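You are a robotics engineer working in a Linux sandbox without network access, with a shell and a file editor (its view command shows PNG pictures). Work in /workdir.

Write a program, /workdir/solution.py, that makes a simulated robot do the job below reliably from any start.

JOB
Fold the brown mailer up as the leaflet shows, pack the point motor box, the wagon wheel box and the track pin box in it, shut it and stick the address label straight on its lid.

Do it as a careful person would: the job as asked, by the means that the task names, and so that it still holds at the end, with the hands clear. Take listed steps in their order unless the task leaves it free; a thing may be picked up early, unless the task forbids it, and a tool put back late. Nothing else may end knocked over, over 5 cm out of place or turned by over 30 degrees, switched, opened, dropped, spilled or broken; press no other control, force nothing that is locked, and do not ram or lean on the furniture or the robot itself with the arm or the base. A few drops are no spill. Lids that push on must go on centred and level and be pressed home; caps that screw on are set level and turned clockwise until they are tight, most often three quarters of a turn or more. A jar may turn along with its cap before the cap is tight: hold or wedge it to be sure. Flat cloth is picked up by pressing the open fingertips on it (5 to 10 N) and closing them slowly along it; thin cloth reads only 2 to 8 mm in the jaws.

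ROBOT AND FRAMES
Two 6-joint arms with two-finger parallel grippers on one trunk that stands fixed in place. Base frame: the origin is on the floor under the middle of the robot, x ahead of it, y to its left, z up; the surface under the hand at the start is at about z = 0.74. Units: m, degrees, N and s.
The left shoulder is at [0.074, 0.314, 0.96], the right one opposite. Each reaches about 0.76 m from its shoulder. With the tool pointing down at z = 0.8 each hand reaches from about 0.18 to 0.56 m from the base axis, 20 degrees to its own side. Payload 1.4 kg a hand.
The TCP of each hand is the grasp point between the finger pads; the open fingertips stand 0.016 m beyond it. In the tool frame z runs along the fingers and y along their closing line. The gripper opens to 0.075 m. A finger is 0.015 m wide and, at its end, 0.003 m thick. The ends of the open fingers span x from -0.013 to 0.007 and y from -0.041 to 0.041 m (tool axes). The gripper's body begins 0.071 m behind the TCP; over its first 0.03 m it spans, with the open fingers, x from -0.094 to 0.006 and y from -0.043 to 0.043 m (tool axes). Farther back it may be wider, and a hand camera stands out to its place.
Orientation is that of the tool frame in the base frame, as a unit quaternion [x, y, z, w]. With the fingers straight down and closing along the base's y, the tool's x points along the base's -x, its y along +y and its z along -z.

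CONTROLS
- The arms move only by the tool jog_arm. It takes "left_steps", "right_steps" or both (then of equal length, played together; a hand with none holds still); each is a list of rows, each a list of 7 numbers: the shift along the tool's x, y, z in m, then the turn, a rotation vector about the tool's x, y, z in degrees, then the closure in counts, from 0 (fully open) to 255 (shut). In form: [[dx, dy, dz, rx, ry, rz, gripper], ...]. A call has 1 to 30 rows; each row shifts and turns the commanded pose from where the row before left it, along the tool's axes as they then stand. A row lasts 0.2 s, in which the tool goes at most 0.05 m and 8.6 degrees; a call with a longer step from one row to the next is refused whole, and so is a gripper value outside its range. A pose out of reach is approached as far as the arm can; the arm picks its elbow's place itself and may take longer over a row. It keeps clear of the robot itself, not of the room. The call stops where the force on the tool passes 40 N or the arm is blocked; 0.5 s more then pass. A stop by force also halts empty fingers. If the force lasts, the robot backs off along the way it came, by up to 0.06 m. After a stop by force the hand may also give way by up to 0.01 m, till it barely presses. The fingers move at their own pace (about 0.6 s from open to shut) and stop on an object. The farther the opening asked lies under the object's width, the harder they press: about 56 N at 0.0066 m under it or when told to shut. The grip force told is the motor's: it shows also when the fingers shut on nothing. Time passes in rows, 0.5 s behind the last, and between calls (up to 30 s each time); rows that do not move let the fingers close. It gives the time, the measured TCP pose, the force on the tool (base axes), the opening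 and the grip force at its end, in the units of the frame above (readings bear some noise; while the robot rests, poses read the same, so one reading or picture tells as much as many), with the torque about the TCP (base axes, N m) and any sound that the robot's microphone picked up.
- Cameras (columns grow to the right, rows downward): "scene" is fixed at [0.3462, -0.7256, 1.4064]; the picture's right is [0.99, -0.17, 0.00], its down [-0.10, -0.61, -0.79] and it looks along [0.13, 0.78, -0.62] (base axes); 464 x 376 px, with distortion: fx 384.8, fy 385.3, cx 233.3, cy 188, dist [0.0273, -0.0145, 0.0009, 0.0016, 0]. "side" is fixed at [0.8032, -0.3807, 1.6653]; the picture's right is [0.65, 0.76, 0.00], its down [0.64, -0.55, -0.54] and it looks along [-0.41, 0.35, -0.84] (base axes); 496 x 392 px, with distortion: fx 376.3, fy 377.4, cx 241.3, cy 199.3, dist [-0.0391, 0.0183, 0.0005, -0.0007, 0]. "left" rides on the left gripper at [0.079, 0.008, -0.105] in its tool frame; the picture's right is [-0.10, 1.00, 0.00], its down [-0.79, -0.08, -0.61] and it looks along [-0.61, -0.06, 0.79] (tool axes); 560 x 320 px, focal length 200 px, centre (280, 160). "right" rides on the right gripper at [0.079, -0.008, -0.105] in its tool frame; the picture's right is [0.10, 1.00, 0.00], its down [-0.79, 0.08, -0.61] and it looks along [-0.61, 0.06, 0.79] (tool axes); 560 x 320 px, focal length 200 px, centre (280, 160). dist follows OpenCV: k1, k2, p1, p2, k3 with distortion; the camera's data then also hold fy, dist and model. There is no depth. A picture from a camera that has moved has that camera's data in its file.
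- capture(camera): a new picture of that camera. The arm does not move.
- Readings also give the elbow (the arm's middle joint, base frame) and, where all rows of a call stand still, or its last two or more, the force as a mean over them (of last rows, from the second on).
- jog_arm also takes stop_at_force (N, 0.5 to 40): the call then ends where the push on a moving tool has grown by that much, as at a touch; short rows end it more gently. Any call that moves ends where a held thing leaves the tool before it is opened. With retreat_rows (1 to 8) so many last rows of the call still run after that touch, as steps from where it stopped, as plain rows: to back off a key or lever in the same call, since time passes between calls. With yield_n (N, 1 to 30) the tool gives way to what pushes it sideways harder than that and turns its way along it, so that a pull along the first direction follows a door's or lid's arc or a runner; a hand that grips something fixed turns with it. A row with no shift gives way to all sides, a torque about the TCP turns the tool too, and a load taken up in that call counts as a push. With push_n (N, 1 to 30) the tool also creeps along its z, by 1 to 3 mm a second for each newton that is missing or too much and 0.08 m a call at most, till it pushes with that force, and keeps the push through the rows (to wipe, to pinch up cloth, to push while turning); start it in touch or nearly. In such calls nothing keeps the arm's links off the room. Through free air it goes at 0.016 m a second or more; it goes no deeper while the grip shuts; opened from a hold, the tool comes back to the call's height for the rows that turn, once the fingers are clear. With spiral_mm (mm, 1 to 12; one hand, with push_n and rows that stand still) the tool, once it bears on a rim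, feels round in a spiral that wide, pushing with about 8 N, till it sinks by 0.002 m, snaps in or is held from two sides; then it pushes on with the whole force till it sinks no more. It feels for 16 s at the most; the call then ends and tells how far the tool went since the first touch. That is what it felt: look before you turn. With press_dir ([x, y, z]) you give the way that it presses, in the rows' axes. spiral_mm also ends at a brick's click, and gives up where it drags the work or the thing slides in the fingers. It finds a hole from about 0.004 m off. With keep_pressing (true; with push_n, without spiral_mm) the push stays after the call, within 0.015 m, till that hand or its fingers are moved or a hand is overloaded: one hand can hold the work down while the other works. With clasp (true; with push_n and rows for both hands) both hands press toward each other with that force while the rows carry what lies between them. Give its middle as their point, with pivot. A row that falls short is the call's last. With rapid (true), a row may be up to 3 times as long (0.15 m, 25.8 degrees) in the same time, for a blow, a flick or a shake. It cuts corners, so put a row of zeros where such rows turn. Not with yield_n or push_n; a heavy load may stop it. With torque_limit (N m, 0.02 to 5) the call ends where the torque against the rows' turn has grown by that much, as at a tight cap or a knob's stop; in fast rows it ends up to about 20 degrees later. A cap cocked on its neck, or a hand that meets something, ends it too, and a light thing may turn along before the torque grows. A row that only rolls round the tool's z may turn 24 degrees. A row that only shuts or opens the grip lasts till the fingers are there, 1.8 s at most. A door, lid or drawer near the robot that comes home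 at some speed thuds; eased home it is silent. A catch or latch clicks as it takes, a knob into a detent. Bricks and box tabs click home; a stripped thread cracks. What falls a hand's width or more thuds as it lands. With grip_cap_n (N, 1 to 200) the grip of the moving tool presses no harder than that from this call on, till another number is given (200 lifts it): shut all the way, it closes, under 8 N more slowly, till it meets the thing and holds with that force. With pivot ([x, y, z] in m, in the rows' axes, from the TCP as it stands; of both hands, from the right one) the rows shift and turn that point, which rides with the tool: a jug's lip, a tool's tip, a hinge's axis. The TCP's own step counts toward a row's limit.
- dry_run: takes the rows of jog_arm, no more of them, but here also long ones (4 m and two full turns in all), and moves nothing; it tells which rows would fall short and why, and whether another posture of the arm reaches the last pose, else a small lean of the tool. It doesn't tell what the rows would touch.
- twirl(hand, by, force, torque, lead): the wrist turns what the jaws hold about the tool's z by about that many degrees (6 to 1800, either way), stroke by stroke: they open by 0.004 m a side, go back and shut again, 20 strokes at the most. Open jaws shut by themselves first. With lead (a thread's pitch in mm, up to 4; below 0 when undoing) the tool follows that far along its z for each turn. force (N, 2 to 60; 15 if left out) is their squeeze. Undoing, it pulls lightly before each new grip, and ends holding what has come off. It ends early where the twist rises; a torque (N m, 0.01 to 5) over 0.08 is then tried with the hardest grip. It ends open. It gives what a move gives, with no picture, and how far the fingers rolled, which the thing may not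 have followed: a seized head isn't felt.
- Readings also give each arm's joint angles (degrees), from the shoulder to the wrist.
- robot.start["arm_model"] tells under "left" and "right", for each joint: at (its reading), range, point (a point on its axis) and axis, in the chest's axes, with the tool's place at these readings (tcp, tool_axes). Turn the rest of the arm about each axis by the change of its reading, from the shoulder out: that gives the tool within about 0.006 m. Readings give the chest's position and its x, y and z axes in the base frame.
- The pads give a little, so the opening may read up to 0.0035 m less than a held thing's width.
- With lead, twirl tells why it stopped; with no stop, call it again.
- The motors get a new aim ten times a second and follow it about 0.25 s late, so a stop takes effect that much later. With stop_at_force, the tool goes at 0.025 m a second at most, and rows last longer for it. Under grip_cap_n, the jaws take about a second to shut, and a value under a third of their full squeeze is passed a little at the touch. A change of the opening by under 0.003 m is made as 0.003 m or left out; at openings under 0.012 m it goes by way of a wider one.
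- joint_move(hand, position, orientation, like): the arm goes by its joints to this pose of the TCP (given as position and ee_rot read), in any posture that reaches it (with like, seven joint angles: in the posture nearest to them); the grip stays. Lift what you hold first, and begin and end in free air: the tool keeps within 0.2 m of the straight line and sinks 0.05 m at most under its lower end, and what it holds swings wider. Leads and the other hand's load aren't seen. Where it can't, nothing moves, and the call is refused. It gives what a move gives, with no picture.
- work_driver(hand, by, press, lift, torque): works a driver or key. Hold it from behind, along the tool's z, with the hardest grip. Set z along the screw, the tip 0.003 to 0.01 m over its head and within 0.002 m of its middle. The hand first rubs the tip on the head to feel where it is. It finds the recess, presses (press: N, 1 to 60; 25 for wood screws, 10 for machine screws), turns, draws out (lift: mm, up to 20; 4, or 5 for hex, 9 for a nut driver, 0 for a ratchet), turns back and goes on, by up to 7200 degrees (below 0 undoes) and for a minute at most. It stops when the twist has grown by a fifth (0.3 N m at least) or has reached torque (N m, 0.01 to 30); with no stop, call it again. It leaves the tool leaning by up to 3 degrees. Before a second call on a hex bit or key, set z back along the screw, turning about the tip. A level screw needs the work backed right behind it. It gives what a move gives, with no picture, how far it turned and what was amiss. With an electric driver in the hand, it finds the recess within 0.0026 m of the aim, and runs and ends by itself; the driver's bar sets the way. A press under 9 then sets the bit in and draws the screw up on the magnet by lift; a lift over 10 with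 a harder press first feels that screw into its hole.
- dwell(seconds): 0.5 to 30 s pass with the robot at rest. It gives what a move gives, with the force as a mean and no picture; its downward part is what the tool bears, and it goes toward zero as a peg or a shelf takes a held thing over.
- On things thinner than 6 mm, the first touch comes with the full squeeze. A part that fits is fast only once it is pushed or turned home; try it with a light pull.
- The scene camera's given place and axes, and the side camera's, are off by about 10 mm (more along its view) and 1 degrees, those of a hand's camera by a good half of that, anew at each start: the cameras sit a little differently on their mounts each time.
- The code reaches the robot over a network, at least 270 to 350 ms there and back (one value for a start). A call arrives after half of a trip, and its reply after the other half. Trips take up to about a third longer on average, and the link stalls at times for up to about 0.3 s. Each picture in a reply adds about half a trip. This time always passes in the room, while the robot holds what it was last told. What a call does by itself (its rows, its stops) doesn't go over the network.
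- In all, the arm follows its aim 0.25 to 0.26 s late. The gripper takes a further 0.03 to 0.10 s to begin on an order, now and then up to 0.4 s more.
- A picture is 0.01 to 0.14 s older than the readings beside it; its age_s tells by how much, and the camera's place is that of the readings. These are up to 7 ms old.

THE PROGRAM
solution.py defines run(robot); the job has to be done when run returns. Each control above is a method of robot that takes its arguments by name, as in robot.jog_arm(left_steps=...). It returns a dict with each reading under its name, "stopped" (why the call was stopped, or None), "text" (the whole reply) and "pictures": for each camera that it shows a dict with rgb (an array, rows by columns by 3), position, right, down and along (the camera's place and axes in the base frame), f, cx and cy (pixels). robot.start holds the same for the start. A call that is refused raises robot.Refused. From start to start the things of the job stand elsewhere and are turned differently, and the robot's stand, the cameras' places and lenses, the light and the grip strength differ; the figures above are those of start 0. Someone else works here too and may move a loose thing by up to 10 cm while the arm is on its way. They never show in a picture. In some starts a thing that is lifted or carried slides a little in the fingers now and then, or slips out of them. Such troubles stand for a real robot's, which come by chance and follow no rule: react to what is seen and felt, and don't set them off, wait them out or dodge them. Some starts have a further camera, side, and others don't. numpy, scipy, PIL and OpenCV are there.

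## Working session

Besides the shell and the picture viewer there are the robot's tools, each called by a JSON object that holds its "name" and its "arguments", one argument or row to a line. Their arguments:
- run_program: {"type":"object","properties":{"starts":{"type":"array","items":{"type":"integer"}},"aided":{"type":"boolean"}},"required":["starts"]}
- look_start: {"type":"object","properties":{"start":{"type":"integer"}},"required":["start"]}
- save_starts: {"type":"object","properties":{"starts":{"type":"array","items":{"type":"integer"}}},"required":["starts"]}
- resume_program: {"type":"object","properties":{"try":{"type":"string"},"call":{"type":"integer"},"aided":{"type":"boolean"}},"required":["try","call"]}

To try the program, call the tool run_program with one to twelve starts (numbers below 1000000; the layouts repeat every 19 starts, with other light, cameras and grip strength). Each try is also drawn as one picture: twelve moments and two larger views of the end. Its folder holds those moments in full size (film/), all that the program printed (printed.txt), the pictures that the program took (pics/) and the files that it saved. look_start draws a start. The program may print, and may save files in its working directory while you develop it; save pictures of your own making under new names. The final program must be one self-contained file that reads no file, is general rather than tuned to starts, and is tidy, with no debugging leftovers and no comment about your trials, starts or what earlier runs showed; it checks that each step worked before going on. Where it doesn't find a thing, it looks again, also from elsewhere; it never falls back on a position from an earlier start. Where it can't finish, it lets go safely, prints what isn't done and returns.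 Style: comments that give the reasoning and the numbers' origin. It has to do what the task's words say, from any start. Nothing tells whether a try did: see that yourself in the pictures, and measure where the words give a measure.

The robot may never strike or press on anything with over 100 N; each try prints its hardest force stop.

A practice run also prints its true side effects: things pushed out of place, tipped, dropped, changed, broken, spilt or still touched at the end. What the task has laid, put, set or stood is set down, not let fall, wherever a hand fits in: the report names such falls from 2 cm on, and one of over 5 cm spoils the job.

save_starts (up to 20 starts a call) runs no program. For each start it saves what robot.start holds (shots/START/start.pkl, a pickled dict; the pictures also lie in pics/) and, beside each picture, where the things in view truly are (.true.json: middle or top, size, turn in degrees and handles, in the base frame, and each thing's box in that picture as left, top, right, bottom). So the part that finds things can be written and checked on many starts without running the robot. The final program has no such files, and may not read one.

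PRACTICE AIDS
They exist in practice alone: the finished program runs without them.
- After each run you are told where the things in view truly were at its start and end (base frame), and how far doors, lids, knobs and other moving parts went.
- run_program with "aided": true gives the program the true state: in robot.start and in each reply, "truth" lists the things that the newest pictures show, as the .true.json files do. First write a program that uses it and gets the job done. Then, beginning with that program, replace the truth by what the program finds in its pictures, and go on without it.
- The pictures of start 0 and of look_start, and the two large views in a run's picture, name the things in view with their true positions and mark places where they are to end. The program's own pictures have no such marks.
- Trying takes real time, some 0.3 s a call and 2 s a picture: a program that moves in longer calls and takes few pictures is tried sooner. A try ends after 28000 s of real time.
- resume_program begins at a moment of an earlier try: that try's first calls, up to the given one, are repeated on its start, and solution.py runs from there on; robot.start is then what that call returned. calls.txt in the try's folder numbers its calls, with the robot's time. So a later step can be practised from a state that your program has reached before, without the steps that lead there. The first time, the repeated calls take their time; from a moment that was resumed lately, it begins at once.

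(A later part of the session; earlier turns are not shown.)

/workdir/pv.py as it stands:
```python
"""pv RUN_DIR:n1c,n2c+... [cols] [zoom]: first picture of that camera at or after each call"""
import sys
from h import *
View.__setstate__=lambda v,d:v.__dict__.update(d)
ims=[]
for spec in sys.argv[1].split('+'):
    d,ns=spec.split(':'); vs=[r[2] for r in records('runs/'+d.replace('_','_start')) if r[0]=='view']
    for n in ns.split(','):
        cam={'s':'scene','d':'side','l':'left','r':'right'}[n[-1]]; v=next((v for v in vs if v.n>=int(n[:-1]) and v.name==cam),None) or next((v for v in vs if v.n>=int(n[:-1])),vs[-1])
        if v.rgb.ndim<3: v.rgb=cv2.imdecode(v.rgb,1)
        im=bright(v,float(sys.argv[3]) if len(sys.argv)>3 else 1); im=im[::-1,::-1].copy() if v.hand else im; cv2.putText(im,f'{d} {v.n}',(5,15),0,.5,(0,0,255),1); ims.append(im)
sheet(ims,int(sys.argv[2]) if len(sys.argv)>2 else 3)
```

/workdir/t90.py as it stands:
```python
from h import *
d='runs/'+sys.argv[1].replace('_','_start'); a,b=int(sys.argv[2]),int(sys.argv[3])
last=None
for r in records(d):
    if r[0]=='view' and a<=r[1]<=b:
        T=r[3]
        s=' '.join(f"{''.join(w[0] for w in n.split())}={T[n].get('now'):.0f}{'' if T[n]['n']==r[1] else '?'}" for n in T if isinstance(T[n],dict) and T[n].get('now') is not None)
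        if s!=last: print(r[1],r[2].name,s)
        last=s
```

```bash
cd /workdir && cat src/f_job.py; grep -n "NOTE 51[5-8]\|NOTE 53[0-2]" runs/114_start146/log.txt | cut -c1-400
```

```text
# ---------------------------------------------------------------- what is known, and the basic moves

SAG = 5.5       # degrees by which the back wall stands steeper when the floor is flat than when the blank is tipped
LOOKOUTS = ((420, 330, 0), (340, 200, -50), (330, 400, 50), (520, 250, -60), (400, 60, -75), (330, 120, -120))


class Job:
    """What is known of the table, and the moves that every step is made of."""

    def __init__(self, robot):
        self.rig = Rig(robot)
        self.arms = self.rig.arms
        self.mailer, self.tipped = None, False
        self.edge = 0.0             # the table reaches at least this near the robot
        self.boxes, self.label, self.board, self.leaflet = other_things()
        self.rests = {}
        self.busy = set()           # hands that hold the mailer and must stay

    @property
    def frame(self):
        return self.mailer.frame

    @property
    def angles(self):
        return self.mailer.angles

    def expect(self, angles):
        self.mailer = self.mailer.folded(angles)

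    def obstacles(self):
        things = (*self.boxes, self.label, self.board, self.leaflet)
        return {t.name: (t.solid, t.frame) for t in things if t.frame is not None}

    def world(self, mailer=None):
        return {**self.obstacles(), **(panels_of(mailer or self.lying(self.tipped)) if self.mailer else {})}

    def cameras(self, first=None):
        return list(dict.fromkeys([first or "scene", *self.rig.fixed, *HANDS]))

    # ---- looking

    def lying(self, tipped):
        """While its back wall is half up, the blank may tip back until the lid lies on the table."""
        return self.mailer.folded({"floor": self.angles["back"] - SAG, "back": 0}) if tipped else self.mailer

    def see(self, first=None, ranges=None, least=1, doubt=2.0):
        """Fit the mailer anew, taking one camera after another until its place and the angles with these ranges are certain.

        What a hand's camera shows of that arm's error becomes its trim, so that hand and mailer
        agree where they are about to meet.
        """
        ranges, cameras = ranges or {}, self.cameras(first)

        def measured(tipped, frame):
            wanted = {"floor" if tipped and name == "back" else name: span for name, span in ranges.items()}
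            return measure(views, Mailer(frame, self.lying(tipped).angles), wanted)

        def lid_down():
            return fit.angles["back"] < 8 < self.angles["back"] - 7 and fit.angles["floor"] < 10

        views = [self.rig.look(camera) for camera in cameras[:least - 1]]
        for camera in cameras[least - 1:]:
            views.append(self.rig.look(camera))
            fit = measured(self.tipped, self.frame)
            if fit.met > 70 and fit.share > 0.6 and not lid_down() and all(fit.doubt[c] < doubt and n > 10 for c, n in fit.leads.items()):
                break
        else:
            for tipped in (False, True)[:1 + (15 < self.angles["back"] < 50)]:
                if (fit.share < 0.7 or lid_down()) and tipped != self.tipped:
                    fit = max(fit, measured(tipped, self.frame), key=lambda f: f.score)
                if fit.share < 0.55:    # it has been pushed, or someone has moved it
                    shape = self.lying(tipped)
                    moved = max((fit_mailer(views, Mailer(frame, shape.angles), (12, 12, 0, 0, 0, 5), only=~moved_by(ranges))
                                 for frame in mailer_thing(shape).places(views)), key=lambda f: f.score, default=fit)
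                    fit = max(fit, measured(tipped, moved.frame), key=lambda f: f.score)
            if fit.share < 0.4 or fit.met < 60:
                raise Trouble("the mailer is not to be seen in the shape expected")
        for view, found in zip(views, fit.cameras):
            if view.hand and view.hand not in self.busy:
                self.arms[view.hand].trim = found @ inverse(view.pose) @ self.arms[view.hand].trim
        self.mailer = Mailer(fit.frame, {**self.angles, **{c: fit.angles[c] for name in fit.leads for c in alike(name, 0)}, "floor": 0})
        self.tipped = fit.angles["floor"] > 10
        if self.tipped:
            self.expect({"back": fit.angles["floor"] + SAG})
        return fit

    def spot(self, thing, hand, fixed=False):
        """Find a thing where it was, else anywhere; if need be, the hands go to look from other places."""
        views = [self.rig.look(camera) for camera in (self.rig.fixed if fixed else [hand])]
        rise = 2 * (thing in self.boxes and not fixed)      # a box may lie on something else than its board
        if thing.frame is not None and thing.find(views, thing.frame, rise) and thing.quality > 0.55:
            return
        views += [] if fixed else [self.rig.look(camera) for camera in self.rig.fixed]
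        for spy, target in [(None, None)] + [(h, tool((x, y * SIDE[h], 920), (15, 0), facing * SIDE[h]))
                                              for h in (hand, other_hand(hand)) for x, y, facing in LOOKOUTS]:
            if spy and spy not in self.busy:
                q, miss = self.arms[spy].reach(target)
                if miss > 10 or min(self.room(spy, q, OPEN).values()) < 15:
                    continue
                self.travel(spy, target, OPEN)
                views = [self.rig.look(camera) for camera in (spy, *self.rig.fixed)]
            if thing.find(views):
                return
        raise Trouble(f"the {thing.name} is nowhere to be seen")

    # ---- moving through free air

    def room(self, hand, q, opening):
        return Posture(self.arms[hand], q, opening).room(self.world(), Posture(self.arms[other_hand(hand)]))

    def travel(self, hand, target, opening=None, like=None, yielding=False):
        """Go round everything to a pose; the other hand makes way if it has to and is free to."""
        arm, other = self.arms[hand], other_hand(hand)
        opening = arm.grip if opening is None else opening
        if np.linalg.norm(gap(arm.true(arm.aim_q), target)) > 70:
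            arm.trim = np.eye(4)
        goal, miss = arm.reach(target) if like is None else arm.solve(target, like)
        if miss > 15:
            raise Trouble(f"the {hand} hand cannot reach {np.round(target[:3, 3])}")
        for guard in (0, 12, 24):
            arm.unbias()
            way, stays = None, yielding or other in self.busy or self.parked(other)
            if stays or self.room(hand, goal, opening)["other arm"] > 70:
                ways = (route(arm, goal, opening, self.world(), Posture(self.arms[other]), guard, keep) for keep in (18, 9)[:1 + stays])
                way = next(filter(None, ways), None)
            if way is None and not stays:
                self.travel(other, self.rest(other), yielding=True)
                continue
            if way is None:
                break
            stopped = self.rig.play({hand: self.rig.thin(arm, [(q, opening) for q in way])}, may_stop=True)
            if not stopped or "blocked" in stopped and np.linalg.norm(gap(arm.now(), target)) < 20:
                return
            if "reach" not in stopped:
                raise Trouble(f"the {hand} arm was stopped on its way: {stopped}")
        raise Trouble(f"the {hand} hand finds no free way to {np.round(target[:3, 3])}")

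    def rest(self, hand):
        """Where a hand waits: aside, facing the mailer, and hiding the least of it from the fixed cameras."""
        if hand not in self.rests:
            arm, k = self.arms[hand], SIDE[hand]
            eyes = np.array([View(self.rig.robot.start["pictures"][c]).told[:3, 3] for c in self.rig.fixed])[:, None, None]
            rays = unit(block(range(280, 560, 40), range(-180, 181, 60), [780])[:, None] - eyes)

            def hidden(T):
                balls, radii = arm.links(arm.reach(T)[0])
                balls, radii = np.r_[balls, [carry(T, (-30, 0, -80))]], np.r_[radii, 70]
                return (np.linalg.norm(cross(rays, balls - eyes), axis=-1) < radii + 10).any(-1).mean()

            self.rests[hand] = min((tool((x, k * y, 950), (20 * cosd(facing), -20 * k * sind(facing)), -facing * k) for x, y, facing in
                                    ((320, 370, 65), (270, 470, 50), (200, 540, 30), (440, 400, 70))), key=lambda T: round(8 * hidden(T)))
        return self.rests[hand]

    def parked(self, hand):
        return np.linalg.norm(gap(self.arms[hand].now(), self.rest(hand))) < 50

    def park(self, *hands):
        for hand in hands or HANDS:
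            if not self.parked(hand):
                self.travel(hand, self.rest(hand))

    def approach(self, hand, key, opening, like=None, thing=None, **looking):
        """Go to the pose that `key` gives for the mailer, or the thing, as it then is, and look again from there."""
        for _ in range(3):
            target = key()
            self.travel(hand, target, opening, like)
            arrived = self.arms[hand].aim_q
            if thing:
                self.spot(thing, hand)      # which may send the hand off to look
            else:
                self.see(hand, **looking)
            if self.arms[hand].aim_q is arrived and np.linalg.norm(gap(target, key())) < 12:
                self.rig.go(hand, key(), slack=15)
                return self.rig.settle(hand)
        raise Trouble("it does not stay where it was seen")

    def rating(self, hand, keys, opening, ignore=(), enough=8.0, spare=12.0):
        """The least room, up to enough, that a hand has at these (pose, mailer); it counts against them if they are barely in reach."""
        arm = self.arms[hand]
        worst, q = enough, arm.reach(keys[0][0])[0]
        for target, mailer in keys:
            q, miss = arm.solve(target, q)
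            farther = arm.solve(pose(spare * unit((target[:3, 3] - arm.points[0]) * (1, 1, 0))) @ target, q)[1]
            room = Posture(arm, q, opening).room(self.world(mailer))
            worst = min(worst, enough - miss - farther / 3 + 0.5, *(v for n, v in room.items() if not n.startswith(("fingers table", *ignore))))
        return worst

    def feasible(self, hand, options, opening, ignore=(), enough=8.0, spare=12.0):
        """The first of the options (value, keys) that has enough room, else the best."""
        rated = []
        for value, keys in options:
            rated.append((self.rating(hand, keys, opening, ignore, enough, spare), value))
            if rated[-1][0] >= enough:
                break
        return max(rated, key=lambda r: r[0])[1]

    # ---- holding and letting go

    def hold(self, hand, spots, force, against, shapes=({},), z=CARD + 1):
        """Press the card down with the shut fingertips, in a posture that leaves room for the other hand's poses."""
        arm, other, k = self.arms[hand], self.arms[other_hand(hand)], SIDE[hand]
        if self.tipped:
            self.let_go(hand)       # a wall that it has just let go of may have risen between its fingers
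        q = other.reach(against[0])[0]
        postures = [Posture(other, q := other.solve(T, q)[0], 50) for T in against]
        worlds = [self.world(self.mailer.folded(shape)) for shape in shapes]

        under = ["fingers table"] + ["fingers " + n for n, T in unfold({**self.angles, **shapes[0]}).items() if abs(T[2, 2]) > 0.999]

        def key(choice, up):
            inward, spot, forward, facing = choice
            return self.frame @ tool((*spot, z + up), (forward, -k * inward), -k * facing)

        def room(choice):
            q, miss = arm.reach(key(choice, 8))
            mine = Posture(arm, q, 0)
            rooms = [v + 12 * (n in under) for world in worlds for n, v in mine.room(world).items()]
            # A nearly straight elbow lurches, and its force readings mean nothing.
            spare = STRETCH * (1 - cosd((q[2] - STRAIGHT) / 2)) - max(arm.overreach(mine.tool), -3)
            return min(20 - miss, spare + 4, *rooms, *(mine.from_arm(p) - 5 for p in postures))

        rated = []
        for choice in product((12, 25, 40), spots, (5, -5, 15, 28), (0, 30, 60, 90)):
            rated.append((room(choice), choice))
            if rated[-1][0] > 16:
                break
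        choice = max(rated)[1]
        B_LOG("    hold", round(max(rated)[0]), choice)
        self.approach(hand, lambda: key(choice, 12 + self.tilt(choice[1][0])), 0)
        self.press(hand, key(choice, 0), force)

    def tilt(self, x):
        """How far above the table the floor may stand at this x; a tipped blank leans by up to 37 degrees."""
        return self.tipped * (HALF_X + 10 - x) * 0.75

    def press(self, hand, target, force):
        self.busy.add(hand)
        self.tipped = False
        self.rig.touch(hand, target, force=force)

    def lift(self, *hands):
        for hand in hands:
            here = self.arms[hand].now()
            self.rig.go(hand, here, raised(here, 25), slack=30, may_stop=True)
            self.busy.discard(hand)
            if self.arms[hand].now()[2, 3] < here[2, 3] + 5:
                raise Trouble(f"the {hand} hand cannot rise")

    def release(self, hand, opening=16, distance=45):
        """Open the jaws and draw the fingers straight back."""
        self.rig.grasp(hand, opening, may_stop=True)
        self.rig.go(hand, withdrawn(self.arms[hand].true(self.arms[hand].aim_q), distance), slack=40)
        self.busy.discard(hand)

    def let_go(self, *hands):
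        """After a mishap: free these hands, or both, and take them out of the way."""
        hands = hands or HANDS
        self.busy -= set(hands)
        for hand in hands:
            arm = self.arms[hand]
            arm.load = None
            if not self.parked(hand):
                self.rig.go(hand, (arm.now(), min(arm.opening + 14, OPEN)), may_stop=True, slack=40, grip_cap_n=200)
                here = arm.now()

                def room(way):
                    return sum(min(self.room(hand, arm.solve(pose(t * way) @ here, arm.q)[0], arm.grip).values()) for t in (0.3, 0.6, 1))

                ways = [45 * unit(a * UP - b * here[:3, 2] + (c, 0, 0)) for a, b, c in ((0.3, 1, 0), (1, 1, 0), (1, 0, 0), (1, 0, 0.7))]
                self.rig.go(hand, pose(max(ways, key=room)) @ here, speed=60, may_stop=True, slack=60)
        for hand in hands:
            try:
                self.park(hand)
            except Trouble:     # hemmed in, as far as is known; above it all there is room
                self.rig.go(hand, raised(self.arms[hand].now(), 90), speed=60, may_stop=True, slack=90)
        self.park(*hands)

    def insist(self, what, act, check, tries=4):
        """Act until the check says that it has worked."""
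        upset = False
        for attempt in range(tries + 1):
            try:
                if upset:
                    self.let_go()
                if attempt and check():
                    return
                upset = False
                if attempt < tries:
                    act()
            except (Trouble, self.rig.robot.Refused) as trouble:
                print(f"{what}: {trouble}")
                upset = True
        raise Defeat(what)

    # ---- where to work

    def outline(self, shape):
        """Points all over the mailer with these angles changed, in its own frame."""
        return np.vstack([carry(T, SLABS[name].points[::3]) for name, T in unfold({**self.angles, **shape}).items()])

    def crowding(self, frame, points, margin):
        """How much these points of a frame come within the margin of the mailer's neighbours."""
        return sum(max(margin - solid.distance(carry(inverse(T) @ frame, points)).min(), 0) ** 2
                   for solid, T in (*self.obstacles().values(), (STAND, pose((14, 0, 0))))) / 9

    def next_stop(self, goal):
        """The goal, or else a place to the side, if the mailer would brush a neighbour on the straight way."""
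        outline, aside = self.outline({}), pose((0, goal[1, 3] - self.frame[1, 3], 0)) @ self.frame
        straight, bent = (sum(self.crowding(between(start, goal, t), outline, 15) for t in (0.15, 0.3, 0.45, 0.6, 0.75))
                          for start in (self.frame, aside))
        return aside if abs(gap(self.frame, aside)[1]) > 8 and bent + 8 < straight else goal

    def station(self, nominal, leeway, shapes=({},), hands=(), front=45.0):
        """A frame near the nominal (x, y, yaw) at which the mailer's shapes and these hand poses (in its frame) clear its neighbours.

        The table must reach `front` mm nearer than its middle. Where the mailer will do as it lies, that is the answer.
        """
        outlines = [self.outline(shape) for shape in ({}, *shapes)]
        grips = [carry(T, solid.points[::3]) for T, opening in hands for solid in hand_solids(opening)]
        points, here = np.vstack(outlines + grips), np.r_[self.frame[:2, 3], yaw_of(self.frame)]

        def cost(place):
            on_the_way = sum(self.crowding(level(*(here + t * (place - here))), outlines[0], 6) for t in (0.3, 0.65))
            return ((((place - nominal) / leeway) ** 2).sum() + self.crowding(level(*place), points, 16) + on_the_way
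                    + max(self.edge + front - place[0], 0) ** 2 / 16)

        moves = block(*[(-1, 0, 1)] * 3) * leeway
        place = min([here, *(nominal + 1.5 * moves), *(nominal + np.outer((-4, -3, 3, 4), (0, leeway[1], 0)))], key=cost)
        for scale in (1, 1, 0.5, 0.5, 0.25, 0.25):
            place = min(place + scale * moves, key=cost)
        return self.frame if cost(here) < cost(place) + 1.5 else level(*place)


# ---------------------------------------------------------------- the survey

# Postures from which a hand looks at the blank: shift from the anchor, lean and facing (all for
# the left hand), and opening. They differ in every joint, so that each joint's error shows.
SIGHTS = (((0, 0, 170), (15, -15), -20, 75), ((-20, 50, 110), (0, 0), 0, 0), ((0, 150, 90), (5, -48), 0, 75),
          ((-10, 60, 110), (45, -10), 10, 75), ((40, -30, 110), (30, -10), 30, 0), ((0, 20, 100), (15, -15), -80, 75),
          ((-60, 0, 130), (20, 5), -120, 0), ((60, 40, 90), (35, -25), -40, 75))


def find_neighbours(job, views):
    """Find what lies round the mailer, so that it can be kept clear of."""
    views = [masked(view, job.mailer, PANELS) for view in views]
    for thing in (job.leaflet, *job.boxes, job.board):
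        if not thing.find([view for view in views if not view.hand]):
            thing.find(views, lenient=True)
    job.spot(job.label, "right", fixed=True)
    job.park()


def survey(job):
    """Find the flat blank, and learn from it how the arms and cameras truly stand."""
    rig = job.rig
    job.park("left", "right")
    for _ in range(3):
        views = [rig.look(c) for c in job.cameras()]
        blank = mailer_thing(Mailer(np.eye(4)))
        if not blank.find(views, lenient=True):
            continue
        job.mailer = Mailer(blank.frame)
        job.leaflet.find(views)
        sights = [sight(view, job.mailer) for view in views]
        anchor = np.clip(job.frame[:3, 3], (350, -30, TABLE), (400, 30, TABLE))
        for hand, k in SIDE.items():
            for (x, y, z), lean, facing, opening in SIGHTS:
                target = tool(anchor + (x, k * y, z), (lean[0], k * lean[1]), k * facing)
                q, miss = job.arms[hand].reach(target)
                if miss < 10 and min(job.room(hand, q, opening).values()) > 20:
                    job.travel(hand, target, opening)
                    sights.append(sight(rig.look(hand), job.mailer))
            job.park(hand)
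        # The sightings fit together only if the blank has lain still meanwhile.
        again = sight(rig.look("scene"), job.mailer)
        if not sights[0] or not again or np.linalg.norm(inverse(again[1])[:3, 3] - inverse(sights[0][1])[:3, 3]) > 3:
            continue
        sights = [s for s in sights if s]
        if all(sum(s[0].hand == hand for s in sights) >= 4 for hand in HANDS):
            job.mailer = Mailer(calibrate(rig, sights, job.frame))
            for view, seen, _ in sights:
                view.pose = job.frame @ seen
            find_neighbours(job, [s[0] for s in sights])
            # The blank lay with its nearest corner no more than about 20 mm over the table's edge.
            job.edge = min(carry(T, SLABS[n].points)[:, 0].min() for n, T in zip(PANELS, job.mailer.panels)) + 20
            B_MARK(job, "cal")
            return
    raise Trouble("the flat blank was not seen well enough")
45:   NOTE 515 left hand out of reach, approa row 4 (row 4: the arm would meet the other arm; short by 0.005 m and 2.0 degrees
46:   NOTE 516 left hand out of reach, approa row 2 (row 2: the arm would meet the other arm; short by 0.003 m and 1.0 degrees
47:   NOTE 517 left hand out of reach, approa row 1 (row 1: the arm would meet the other arm; short by 0.006 m and 3.0 degrees
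48:   NOTE 518 left hand out of reach, approa row 1 (row 1: the arm would meet the other arm; short by 0.01 m and 4.0 degrees)
53:   NOTE 530 left hand out of reach, approa row 13 (row 13: the arm would meet the robot's body; short by 0.01 m and 3.0 deg
54:   NOTE 531 left hand out of reach, approa row 1 (row 1: the arm would meet the robot's body; short by 0.011 m and 3.0 degr
55:   NOTE 532 left hand out of reach, approa row 1 (row 1: the arm would meet the robot's body; short by 0.011 m and 2.0 degr
```

```bash
cd /workdir && grep -h "would meet" runs/*/log.txt | sed 's/.*would meet/would meet/' | cut -c1-40 | sed 's/;.*//' | sort | uniq -c; grep -c "would meet" runs/1[01]*/log.txt | grep -v ":0"; python3 t90.py 114_146 486 530 | cut -c1-200
```

```text
     94 would meet the other arm
    108 would meet the robot's body
runs/107_start85/log.txt:2
runs/108_start100/log.txt:3
runs/108_start101/log.txt:1
runs/108_start102/log.txt:7
runs/108_start96/log.txt:1
runs/108_start97/log.txt:4
runs/108_start99/log.txt:1
runs/109_start106/log.txt:1
runs/109_start107/log.txt:1
runs/109_start108/log.txt:1
runs/109_start111/log.txt:1
runs/109_start123/log.txt:1
runs/109_start96/log.txt:1
runs/110_start115/log.txt:1
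runs/110_start119/log.txt:3
runs/110_start120/log.txt:1
runs/110_start122/log.txt:1
runs/110_start126/log.txt:4
runs/110_start127/log.txt:3
runs/111_start130/log.txt:1
runs/111_start133/log.txt:1
runs/111_start134/log.txt:1
runs/111_start138/log.txt:3
runs/111_start139/log.txt:1
runs/114_start141/log.txt:1
runs/114_start144/log.txt:1
runs/114_start145/log.txt:1
runs/114_start146/log.txt:11
runs/114_start153/log.txt:1
runs/114_start156/log.txt:3
487 scene riw=0? rwt=1? rfe=89 row=0 rbe=89 liw=0 lwt=1 low=0 lfe=89 lbe=92 fw=90? bw=90 llw=0? l=-1? rlw=0 tf=-0?
490 left riw=0? rwt=1 rfe=89 row=0 rbe=89 liw=0 lwt=1 low=0? lfe=89? lbe=92? fw=90 bw=90 llw=0? l=-1 rlw=0 tf=-0?
502 left riw=0? rwt=1 rfe=89 row=1 rbe=94 liw=10 lwt=10 low=0? lfe=89? lbe=92? fw=90? bw=89 llw=0 l=-1 rlw=0 tf=-0?
509 left riw=0? rwt=1 rfe=89 row=1 rbe=94 liw=10 lwt=10 low=32 lfe=89? lbe=92? fw=90 bw=89 llw=0? l=-1 rlw=0 tf=-0?
522 scene riw=0 rwt=0 rfe=89 row=1 rbe=99 liw=10? lwt=10? low=32? lfe=89? lbe=89 fw=90 bw=89 llw=0? l=-1 rlw=0 tf=-0
```

```bash
cd /workdir && cat src/e_room.py; grep -h "would meet" runs/1[01]*/log.txt | cut -c1-170 | head -70
```

```text
# ---------------------------------------------------------------- keeping clear

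# The stand that carries the arms, measured in the fixed cameras' pictures; it overhangs the table.
# The robot refuses poses that come within about 12 mm of it.
STAND = Solid([block((-100, 170), (-430, 430), (850, 880))], 25)


class Posture:
    """An arm at given joint readings, with what is needed to measure its room."""

    def __init__(self, arm, q=None, opening=None):
        self.q = arm.aim_q if q is None else q
        self.tool, self.read = arm.true(self.q), arm.chain(self.q)[0]
        self.solids = hand_solids(int(round(arm.grip if opening is None else opening)))
        self.balls, self.radii = arm.links(self.q)
        self.load = arm.load

    def as_read(self):
        """The robot guards itself by its readings, not by where it truly is."""
        twin = copy(self)
        twin.tool = self.read
        return twin

    def from_body(self, solid, T, first=0):
        """Room between a solid and all of the arm but its fingers."""
        links = solid.distance(carry(inverse(T), self.balls[first:])) - self.radii[first:]
        return min(links.min(), clearance(self.solids[1], self.tool, solid, T))

    def from_fingers(self, solid, T):
        room = clearance(self.solids[0], self.tool, solid, T)
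        return min(room, clearance(self.load[0], self.tool @ self.load[1], solid, T)) if self.load else room

    def from_arm(self, other):
        links = np.linalg.norm(self.balls[:, None] - other.balls, axis=2) - self.radii[:, None] - other.radii
        mine = [min(self.from_body(s, other.tool), self.from_fingers(s, other.tool)) for s in other.solids]
        theirs = [(s.distance(carry(inverse(self.tool), other.balls)) - other.radii).min() for s in self.solids]
        return min(links.min(), *mine, *theirs)

    def room(self, things, other=None):
        """Room to everything, by name; a name that starts with "fingers" is the fingers' room."""
        guarded, lowest = self.as_read(), [carry(self.tool, s.points)[:, 2].min() for s in self.solids]
        out = {"fingers table": lowest[0] - TABLE, "table": min(lowest[1], (self.balls[:, 2] - self.radii).min()) - TABLE,
               "stand": min(guarded.from_body(STAND, np.eye(4), 8), guarded.from_fingers(STAND, np.eye(4))) - 12}
        for name, (solid, T) in things.items():
            out[name], out["fingers " + name] = self.from_body(solid, T), self.from_fingers(solid, T)
        if other:
            out["other arm"] = min(self.from_arm(other), guarded.from_arm(other.as_read()))
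        return out


def other_hand(hand):
    return HANDS[hand == "left"]


def panels_of(mailer):
    return {name: (SLABS[name], T) for name, T in zip(PANELS, mailer.panels)}


def route(arm, goal, opening, things, other, guard, keep):
    """Joint readings that lead from where the arm is to the goal's and `keep` so far from all things, or None.

    The stops on offer lie up, back, aside and ahead of both ends, on the arm's own side, and at random
    near those. The shortest way over them is tried, and a leg that is not free is struck out.
    """
    def room(q):
        wide = max(opening, arm.grip) if far(q, arm.aim_q) < 25 else opening     # the jaws take some rows to close
        return np.array(list(Posture(arm, q, wide).room(things, other).values()))

    def far(a, b):
        return abs(a - b) @ [1, 1, 0.8, 0.4, 0.3, 0.2]      # about 8 mm of the hand's way a unit

    ends = [(q, room(q)) for q in (arm.aim_q, goal)]
    # The robot guards itself against its stand and its other arm, so there the margin only has to spare a refusal.
    margin = np.array([{"stand": guard, "other arm": keep / 2 + guard}.get(n, keep) for n in Posture(arm).room(things, other)])

    def fits(q):
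        """Near its ends a route may be as tight as they are; from there the margin grows."""
        return (room(q) >= np.min([margin] + [np.minimum(r, r / 2) - 2 + 0.5 * far(q, end) for end, r in ends], axis=0)).all()

    @cache
    def free(i, k):
        count = int(np.ceil(max(far(stops[i], stops[k]) / 2.5, 1)))
        return all(fits(stops[i] + (stops[k] - stops[i]) * n / count) for n in sorted(range(1, count), key=lambda n: -(n & -n)))

    def offers():
        """More and more stops: none, then the likely ones, then random ones."""
        yield []
        poses = [pose(distance * unit(way)) @ arm.true(q) for q, _ in ends for distance in (45, 130)
                 for way in (UP, -arm.true(q)[:3, 2], (-1, arm.side, 1), (0, arm.side, 0.2), (1, 0, 1))]
        yield ([arm.solve(T, ends[i // 10][0])[0] for i, T in enumerate(poses)]
               + [arm.reach(tool((x, y * arm.side, 940), (20, 0)))[0] for x, y in ((320, 240), (340, 400), (480, 420))])
        for _ in range(4):
            yield [np.clip(stops[i] + dice.normal(0, [10, 10, 12, 18, 18, 30]), *arm.ranges(arm.true(goal)))
                   for i in dice.integers(len(stops), size=25)]

    stops, dice = [arm.aim_q, goal], np.random.default_rng(0)
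    for offer in offers():
        stops += filter(fits, offer)
        cost = (far(np.array(stops)[:, None], np.array(stops)) + 5) ** 2    # short legs are likelier to be free
        while (before := dijkstra(cost, indices=1, return_predecessors=True)[1])[0] > 0:
            way = [0]
            while way[-1] != 1:
                way.append(before[way[-1]])
            blocked = next((leg for leg in zip(way, way[1:]) if not free(*sorted(leg))), None)
            if not blocked:
                for i in range(len(way) - 2, 0, -1):
                    if free(*sorted((way[i - 1], way[i + 1]))):
                        del way[i]
                return [stops[i] for i in way[1:]]
            cost[blocked] = cost[blocked[::-1]] = 0
    return None
   NOTE 40 left hand out of reach, approa row 5 (row 5: the arm would meet the robot's body; short by 0.021 m and 0.0 degr
[283.1 229.3 758.3] [('left hand out of reach, approached as far as the arm can', "row 5 (row 5: the arm would meet the robot's body; short by 0.021 m and 0.0 degrees)")]
   NOTE 59 left hand out of reach, approa row 3 (row 3: the arm would meet the robot's body; short by 0.004 m and 0.0 degr
   NOTE 61 left hand out of reach, approa row 1 (row 1: the arm would meet the robot's body; short by 0.01 m and 0.0 degre
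   NOTE 620 right hand out of reach, appro row 14 (row 14: the arm would meet the other arm; short by 0.006 m and 2.0 degre
   NOTE 692 right hand out of reach, appro row 14 (row 14: the arm would meet the other arm; short by 0.007 m and 2.0 degre
   NOTE 463 left hand out of reach, approa row 8 (row 8: the arm would meet the other arm; short by 0.006 m and 0.0 degrees
   NOTE 464 left hand out of reach, approa row 1 (row 1: the arm would meet the other arm; short by 0.015 m and 1.0 degrees
  !! moving the mailer: the move was stopped: left hand out of reach, approached as far as the arm can: row 1 (row 1: the arm would meet the other arm; short by 0.015 m a
   NOTE 466 left hand out of reach, approa row 1 (row 1: the arm would meet the other arm; short by 0.01 m and 0.0 degrees)
   NOTE 492 left hand out of reach, approa row 12 (row 12: the arm would meet the other arm; short by 0.003 m and 0.0 degre
   NOTE 493 left hand out of reach, approa row 1 (row 1: the arm would meet the other arm; short by 0.015 m and 1.0 degrees
  !! moving the mailer: the move was stopped: left hand out of reach, approached as far as the arm can: row 1 (row 1: the arm would meet the other arm; short by 0.015 m a
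   NOTE 624 right hand out of reach, appro row 14 (row 14: the arm would meet the other arm; short by 0.009 m and 3.0 degre
   NOTE 836 left hand out of reach, approa row 4 (row 4: the arm would meet the other arm; short by 0.005 m and 1.0 degrees
   NOTE 837 left hand out of reach, approa row 1 (row 1: the arm would meet the other arm; short by 0.009 m and 1.0 degrees
   NOTE 847 left hand out of reach, approa row 5 (row 5: the arm would meet the other arm; short by 0.006 m and 0.0 degrees
   NOTE 848 left hand out of reach, approa row 1 (row 1: the arm would meet the other arm; short by 0.017 m and 0.0 degrees
   NOTE 548 right hand out of reach, appro row 14 (row 14: the arm would meet the other arm; short by 0.004 m and 1.0 degre
   NOTE 522 right hand out of reach, appro row 14 (row 14: the arm would meet the other arm; short by 0.005 m and 2.0 degre
   NOTE 493 right hand out of reach, appro row 14 (row 14: the arm would meet the other arm; short by 0.007 m and 2.0 degre
   NOTE 534 left hand out of reach, approa row 1 (row 1: the arm would meet the other arm; short by 0.004 m and 0.0 degrees
   NOTE 532 right hand out of reach, appro row 14 (row 14: the arm would meet the other arm; short by 0.008 m and 3.0 degre
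   NOTE 609 right hand out of reach, appro row 14 (row 14: the arm would meet the other arm; short by 0.004 m and 1.0 degre
   NOTE 559 right hand out of reach, appro row 14 (row 14: the arm would meet the other arm; short by 0.006 m and 2.0 degre
   NOTE 606 right hand out of reach, appro row 14 (row 14: the arm would meet the other arm; short by 0.006 m and 2.0 degre
   NOTE 57 left hand out of reach, approa row 3 (row 3: the arm would meet the robot's body; short by 0.006 m and 0.0 degr
   NOTE 59 left hand out of reach, approa row 1 (row 1: the arm would meet the robot's body; short by 0.01 m and 0.0 degre
   NOTE 619 right hand out of reach, appro row 14 (row 14: the arm would meet the other arm; short by 0.006 m and 2.0 degre
   NOTE 635 right hand out of reach, appro row 14 (row 14: the arm would meet the other arm; short by 0.004 m and 1.0 degre
   NOTE 532 right hand out of reach, appro row 14 (row 14: the arm would meet the other arm; short by 0.007 m and 2.0 degre
   NOTE 432 left hand out of reach, approa row 8 (row 8: the arm would meet the other arm; short by 0.008 m and 1.0 degrees
   NOTE 433 left hand out of reach, approa row 1 (row 1: the arm would meet the other arm; short by 0.017 m and 1.0 degrees
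  !! moving the mailer: the move was stopped: left hand out of reach, approached as far as the arm can: row 1 (row 1: the arm would meet the other arm; short by 0.017 m a
   NOTE 609 right hand out of reach, appro row 14 (row 14: the arm would meet the other arm; short by 0.008 m and 3.0 degre
   NOTE 564 left hand out of reach, approa row 1 (row 1: the arm would meet the other arm; short by 0.008 m and 0.0 degrees
   NOTE 565 left hand out of reach, approa row 1 (row 1: the arm would meet the other arm; short by 0.029 m and 0.0 degrees
   NOTE 594 right hand out of reach, appro row 14 (row 14: the arm would meet the other arm; short by 0.004 m and 1.0 degre
   NOTE 553 right hand out of reach, appro row 14 (row 14: the arm would meet the other arm; short by 0.01 m and 3.0 degree
   NOTE 487 right hand out of reach, appro row 14 (row 14: the arm would meet the other arm; short by 0.003 m and 1.0 degre
   NOTE 542 right hand out of reach, appro row 14 (row 14: the arm would meet the other arm; short by 0.007 m and 2.0 degre
   NOTE 62 left hand out of reach, approa row 3 (row 3: the arm would meet the robot's body; short by 0.006 m and 0.0 degr
   NOTE 64 left hand out of reach, approa row 1 (row 1: the arm would meet the robot's body; short by 0.01 m and 0.0 degre
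   NOTE 596 right hand out of reach, appro row 14 (row 14: the arm would meet the other arm; short by 0.005 m and 1.0 degre
   NOTE 565 right hand out of reach, appro row 14 (row 14: the arm would meet the other arm; short by 0.006 m and 2.0 degre
   NOTE 596 right hand out of reach, appro row 14 (row 14: the arm would meet the other arm; short by 0.004 m and 1.0 degre
   NOTE 561 right hand out of reach, appro row 14 (row 14: the arm would meet the other arm; short by 0.006 m and 2.0 degre
   NOTE 609 right hand out of reach, appro row 14 (row 14: the arm would meet the other arm; short by 0.004 m and 1.0 degre
   NOTE 515 left hand out of reach, approa row 4 (row 4: the arm would meet the other arm; short by 0.005 m and 2.0 degrees
   NOTE 516 left hand out of reach, approa row 2 (row 2: the arm would meet the other arm; short by 0.003 m and 1.0 degrees
   NOTE 517 left hand out of reach, approa row 1 (row 1: the arm would meet the other arm; short by 0.006 m and 3.0 degrees
   NOTE 518 left hand out of reach, approa row 1 (row 1: the arm would meet the other arm; short by 0.01 m and 4.0 degrees)
  !! rolling the left side wall in: the move was stopped: left hand out of reach, approached as far as the arm can: row 1 (row 1: the arm would meet the other arm; short 
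   NOTE 530 left hand out of reach, approa row 13 (row 13: the arm would meet the robot's body; short by 0.01 m and 3.0 deg
   NOTE 531 left hand out of reach, approa row 1 (row 1: the arm would meet the robot's body; short by 0.011 m and 3.0 degr
   NOTE 532 left hand out of reach, approa row 1 (row 1: the arm would meet the robot's body; short by 0.011 m and 2.0 degr
   NOTE 544 left hand out of reach, approa row 13 (row 13: the arm would meet the robot's body; short by 0.017 m and 5.0 de
   NOTE 545 left hand out of reach, approa row 1 (row 1: the arm would meet the robot's body; short by 0.016 m and 6.0 degr
   NOTE 546 left hand out of reach, approa row 1 (row 1: the arm would meet the robot's body; short by 0.015 m and 6.0 degr
   NOTE 620 right hand out of reach, appro row 14 (row 14: the arm would meet the other arm; short by 0.007 m and 2.0 degre
   NOTE 488 left hand out of reach, approa row 2 (row 2: the arm would meet the other arm; short by 0.014 m and 0.0 degrees
   NOTE 491 left hand out of reach, approa row 1 (row 1: the arm would meet the other arm; short by 0.02 m and 1.0 degrees)
   NOTE 526 right hand out of reach, appro row 14 (row 14: the arm would meet the other arm; short by 0.004 m and 1.0 degre
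```

```bash
cd /workdir && python3 pv.py 114_146:502l,509l,522s,524l,527r,543s 3 1.2; ls runs/114_start146/pics | sed -n 1,400p | grep -E "^(50|51|52|53)" | tr '\n' ' '
```

```text
505_right.json 505_right.png 506_scene.json 506_scene.png 508_right.json 508_right.png 520_scene.json 520_scene.png 521_side.json 521_side.png 523_left.json 523_left.png 535_left.json 535_left.png 536_scene.json 536_scene.png 537_side.json 537_side.png 538_right.json 538_right.png 539_scene.json 539_scene.png 
```

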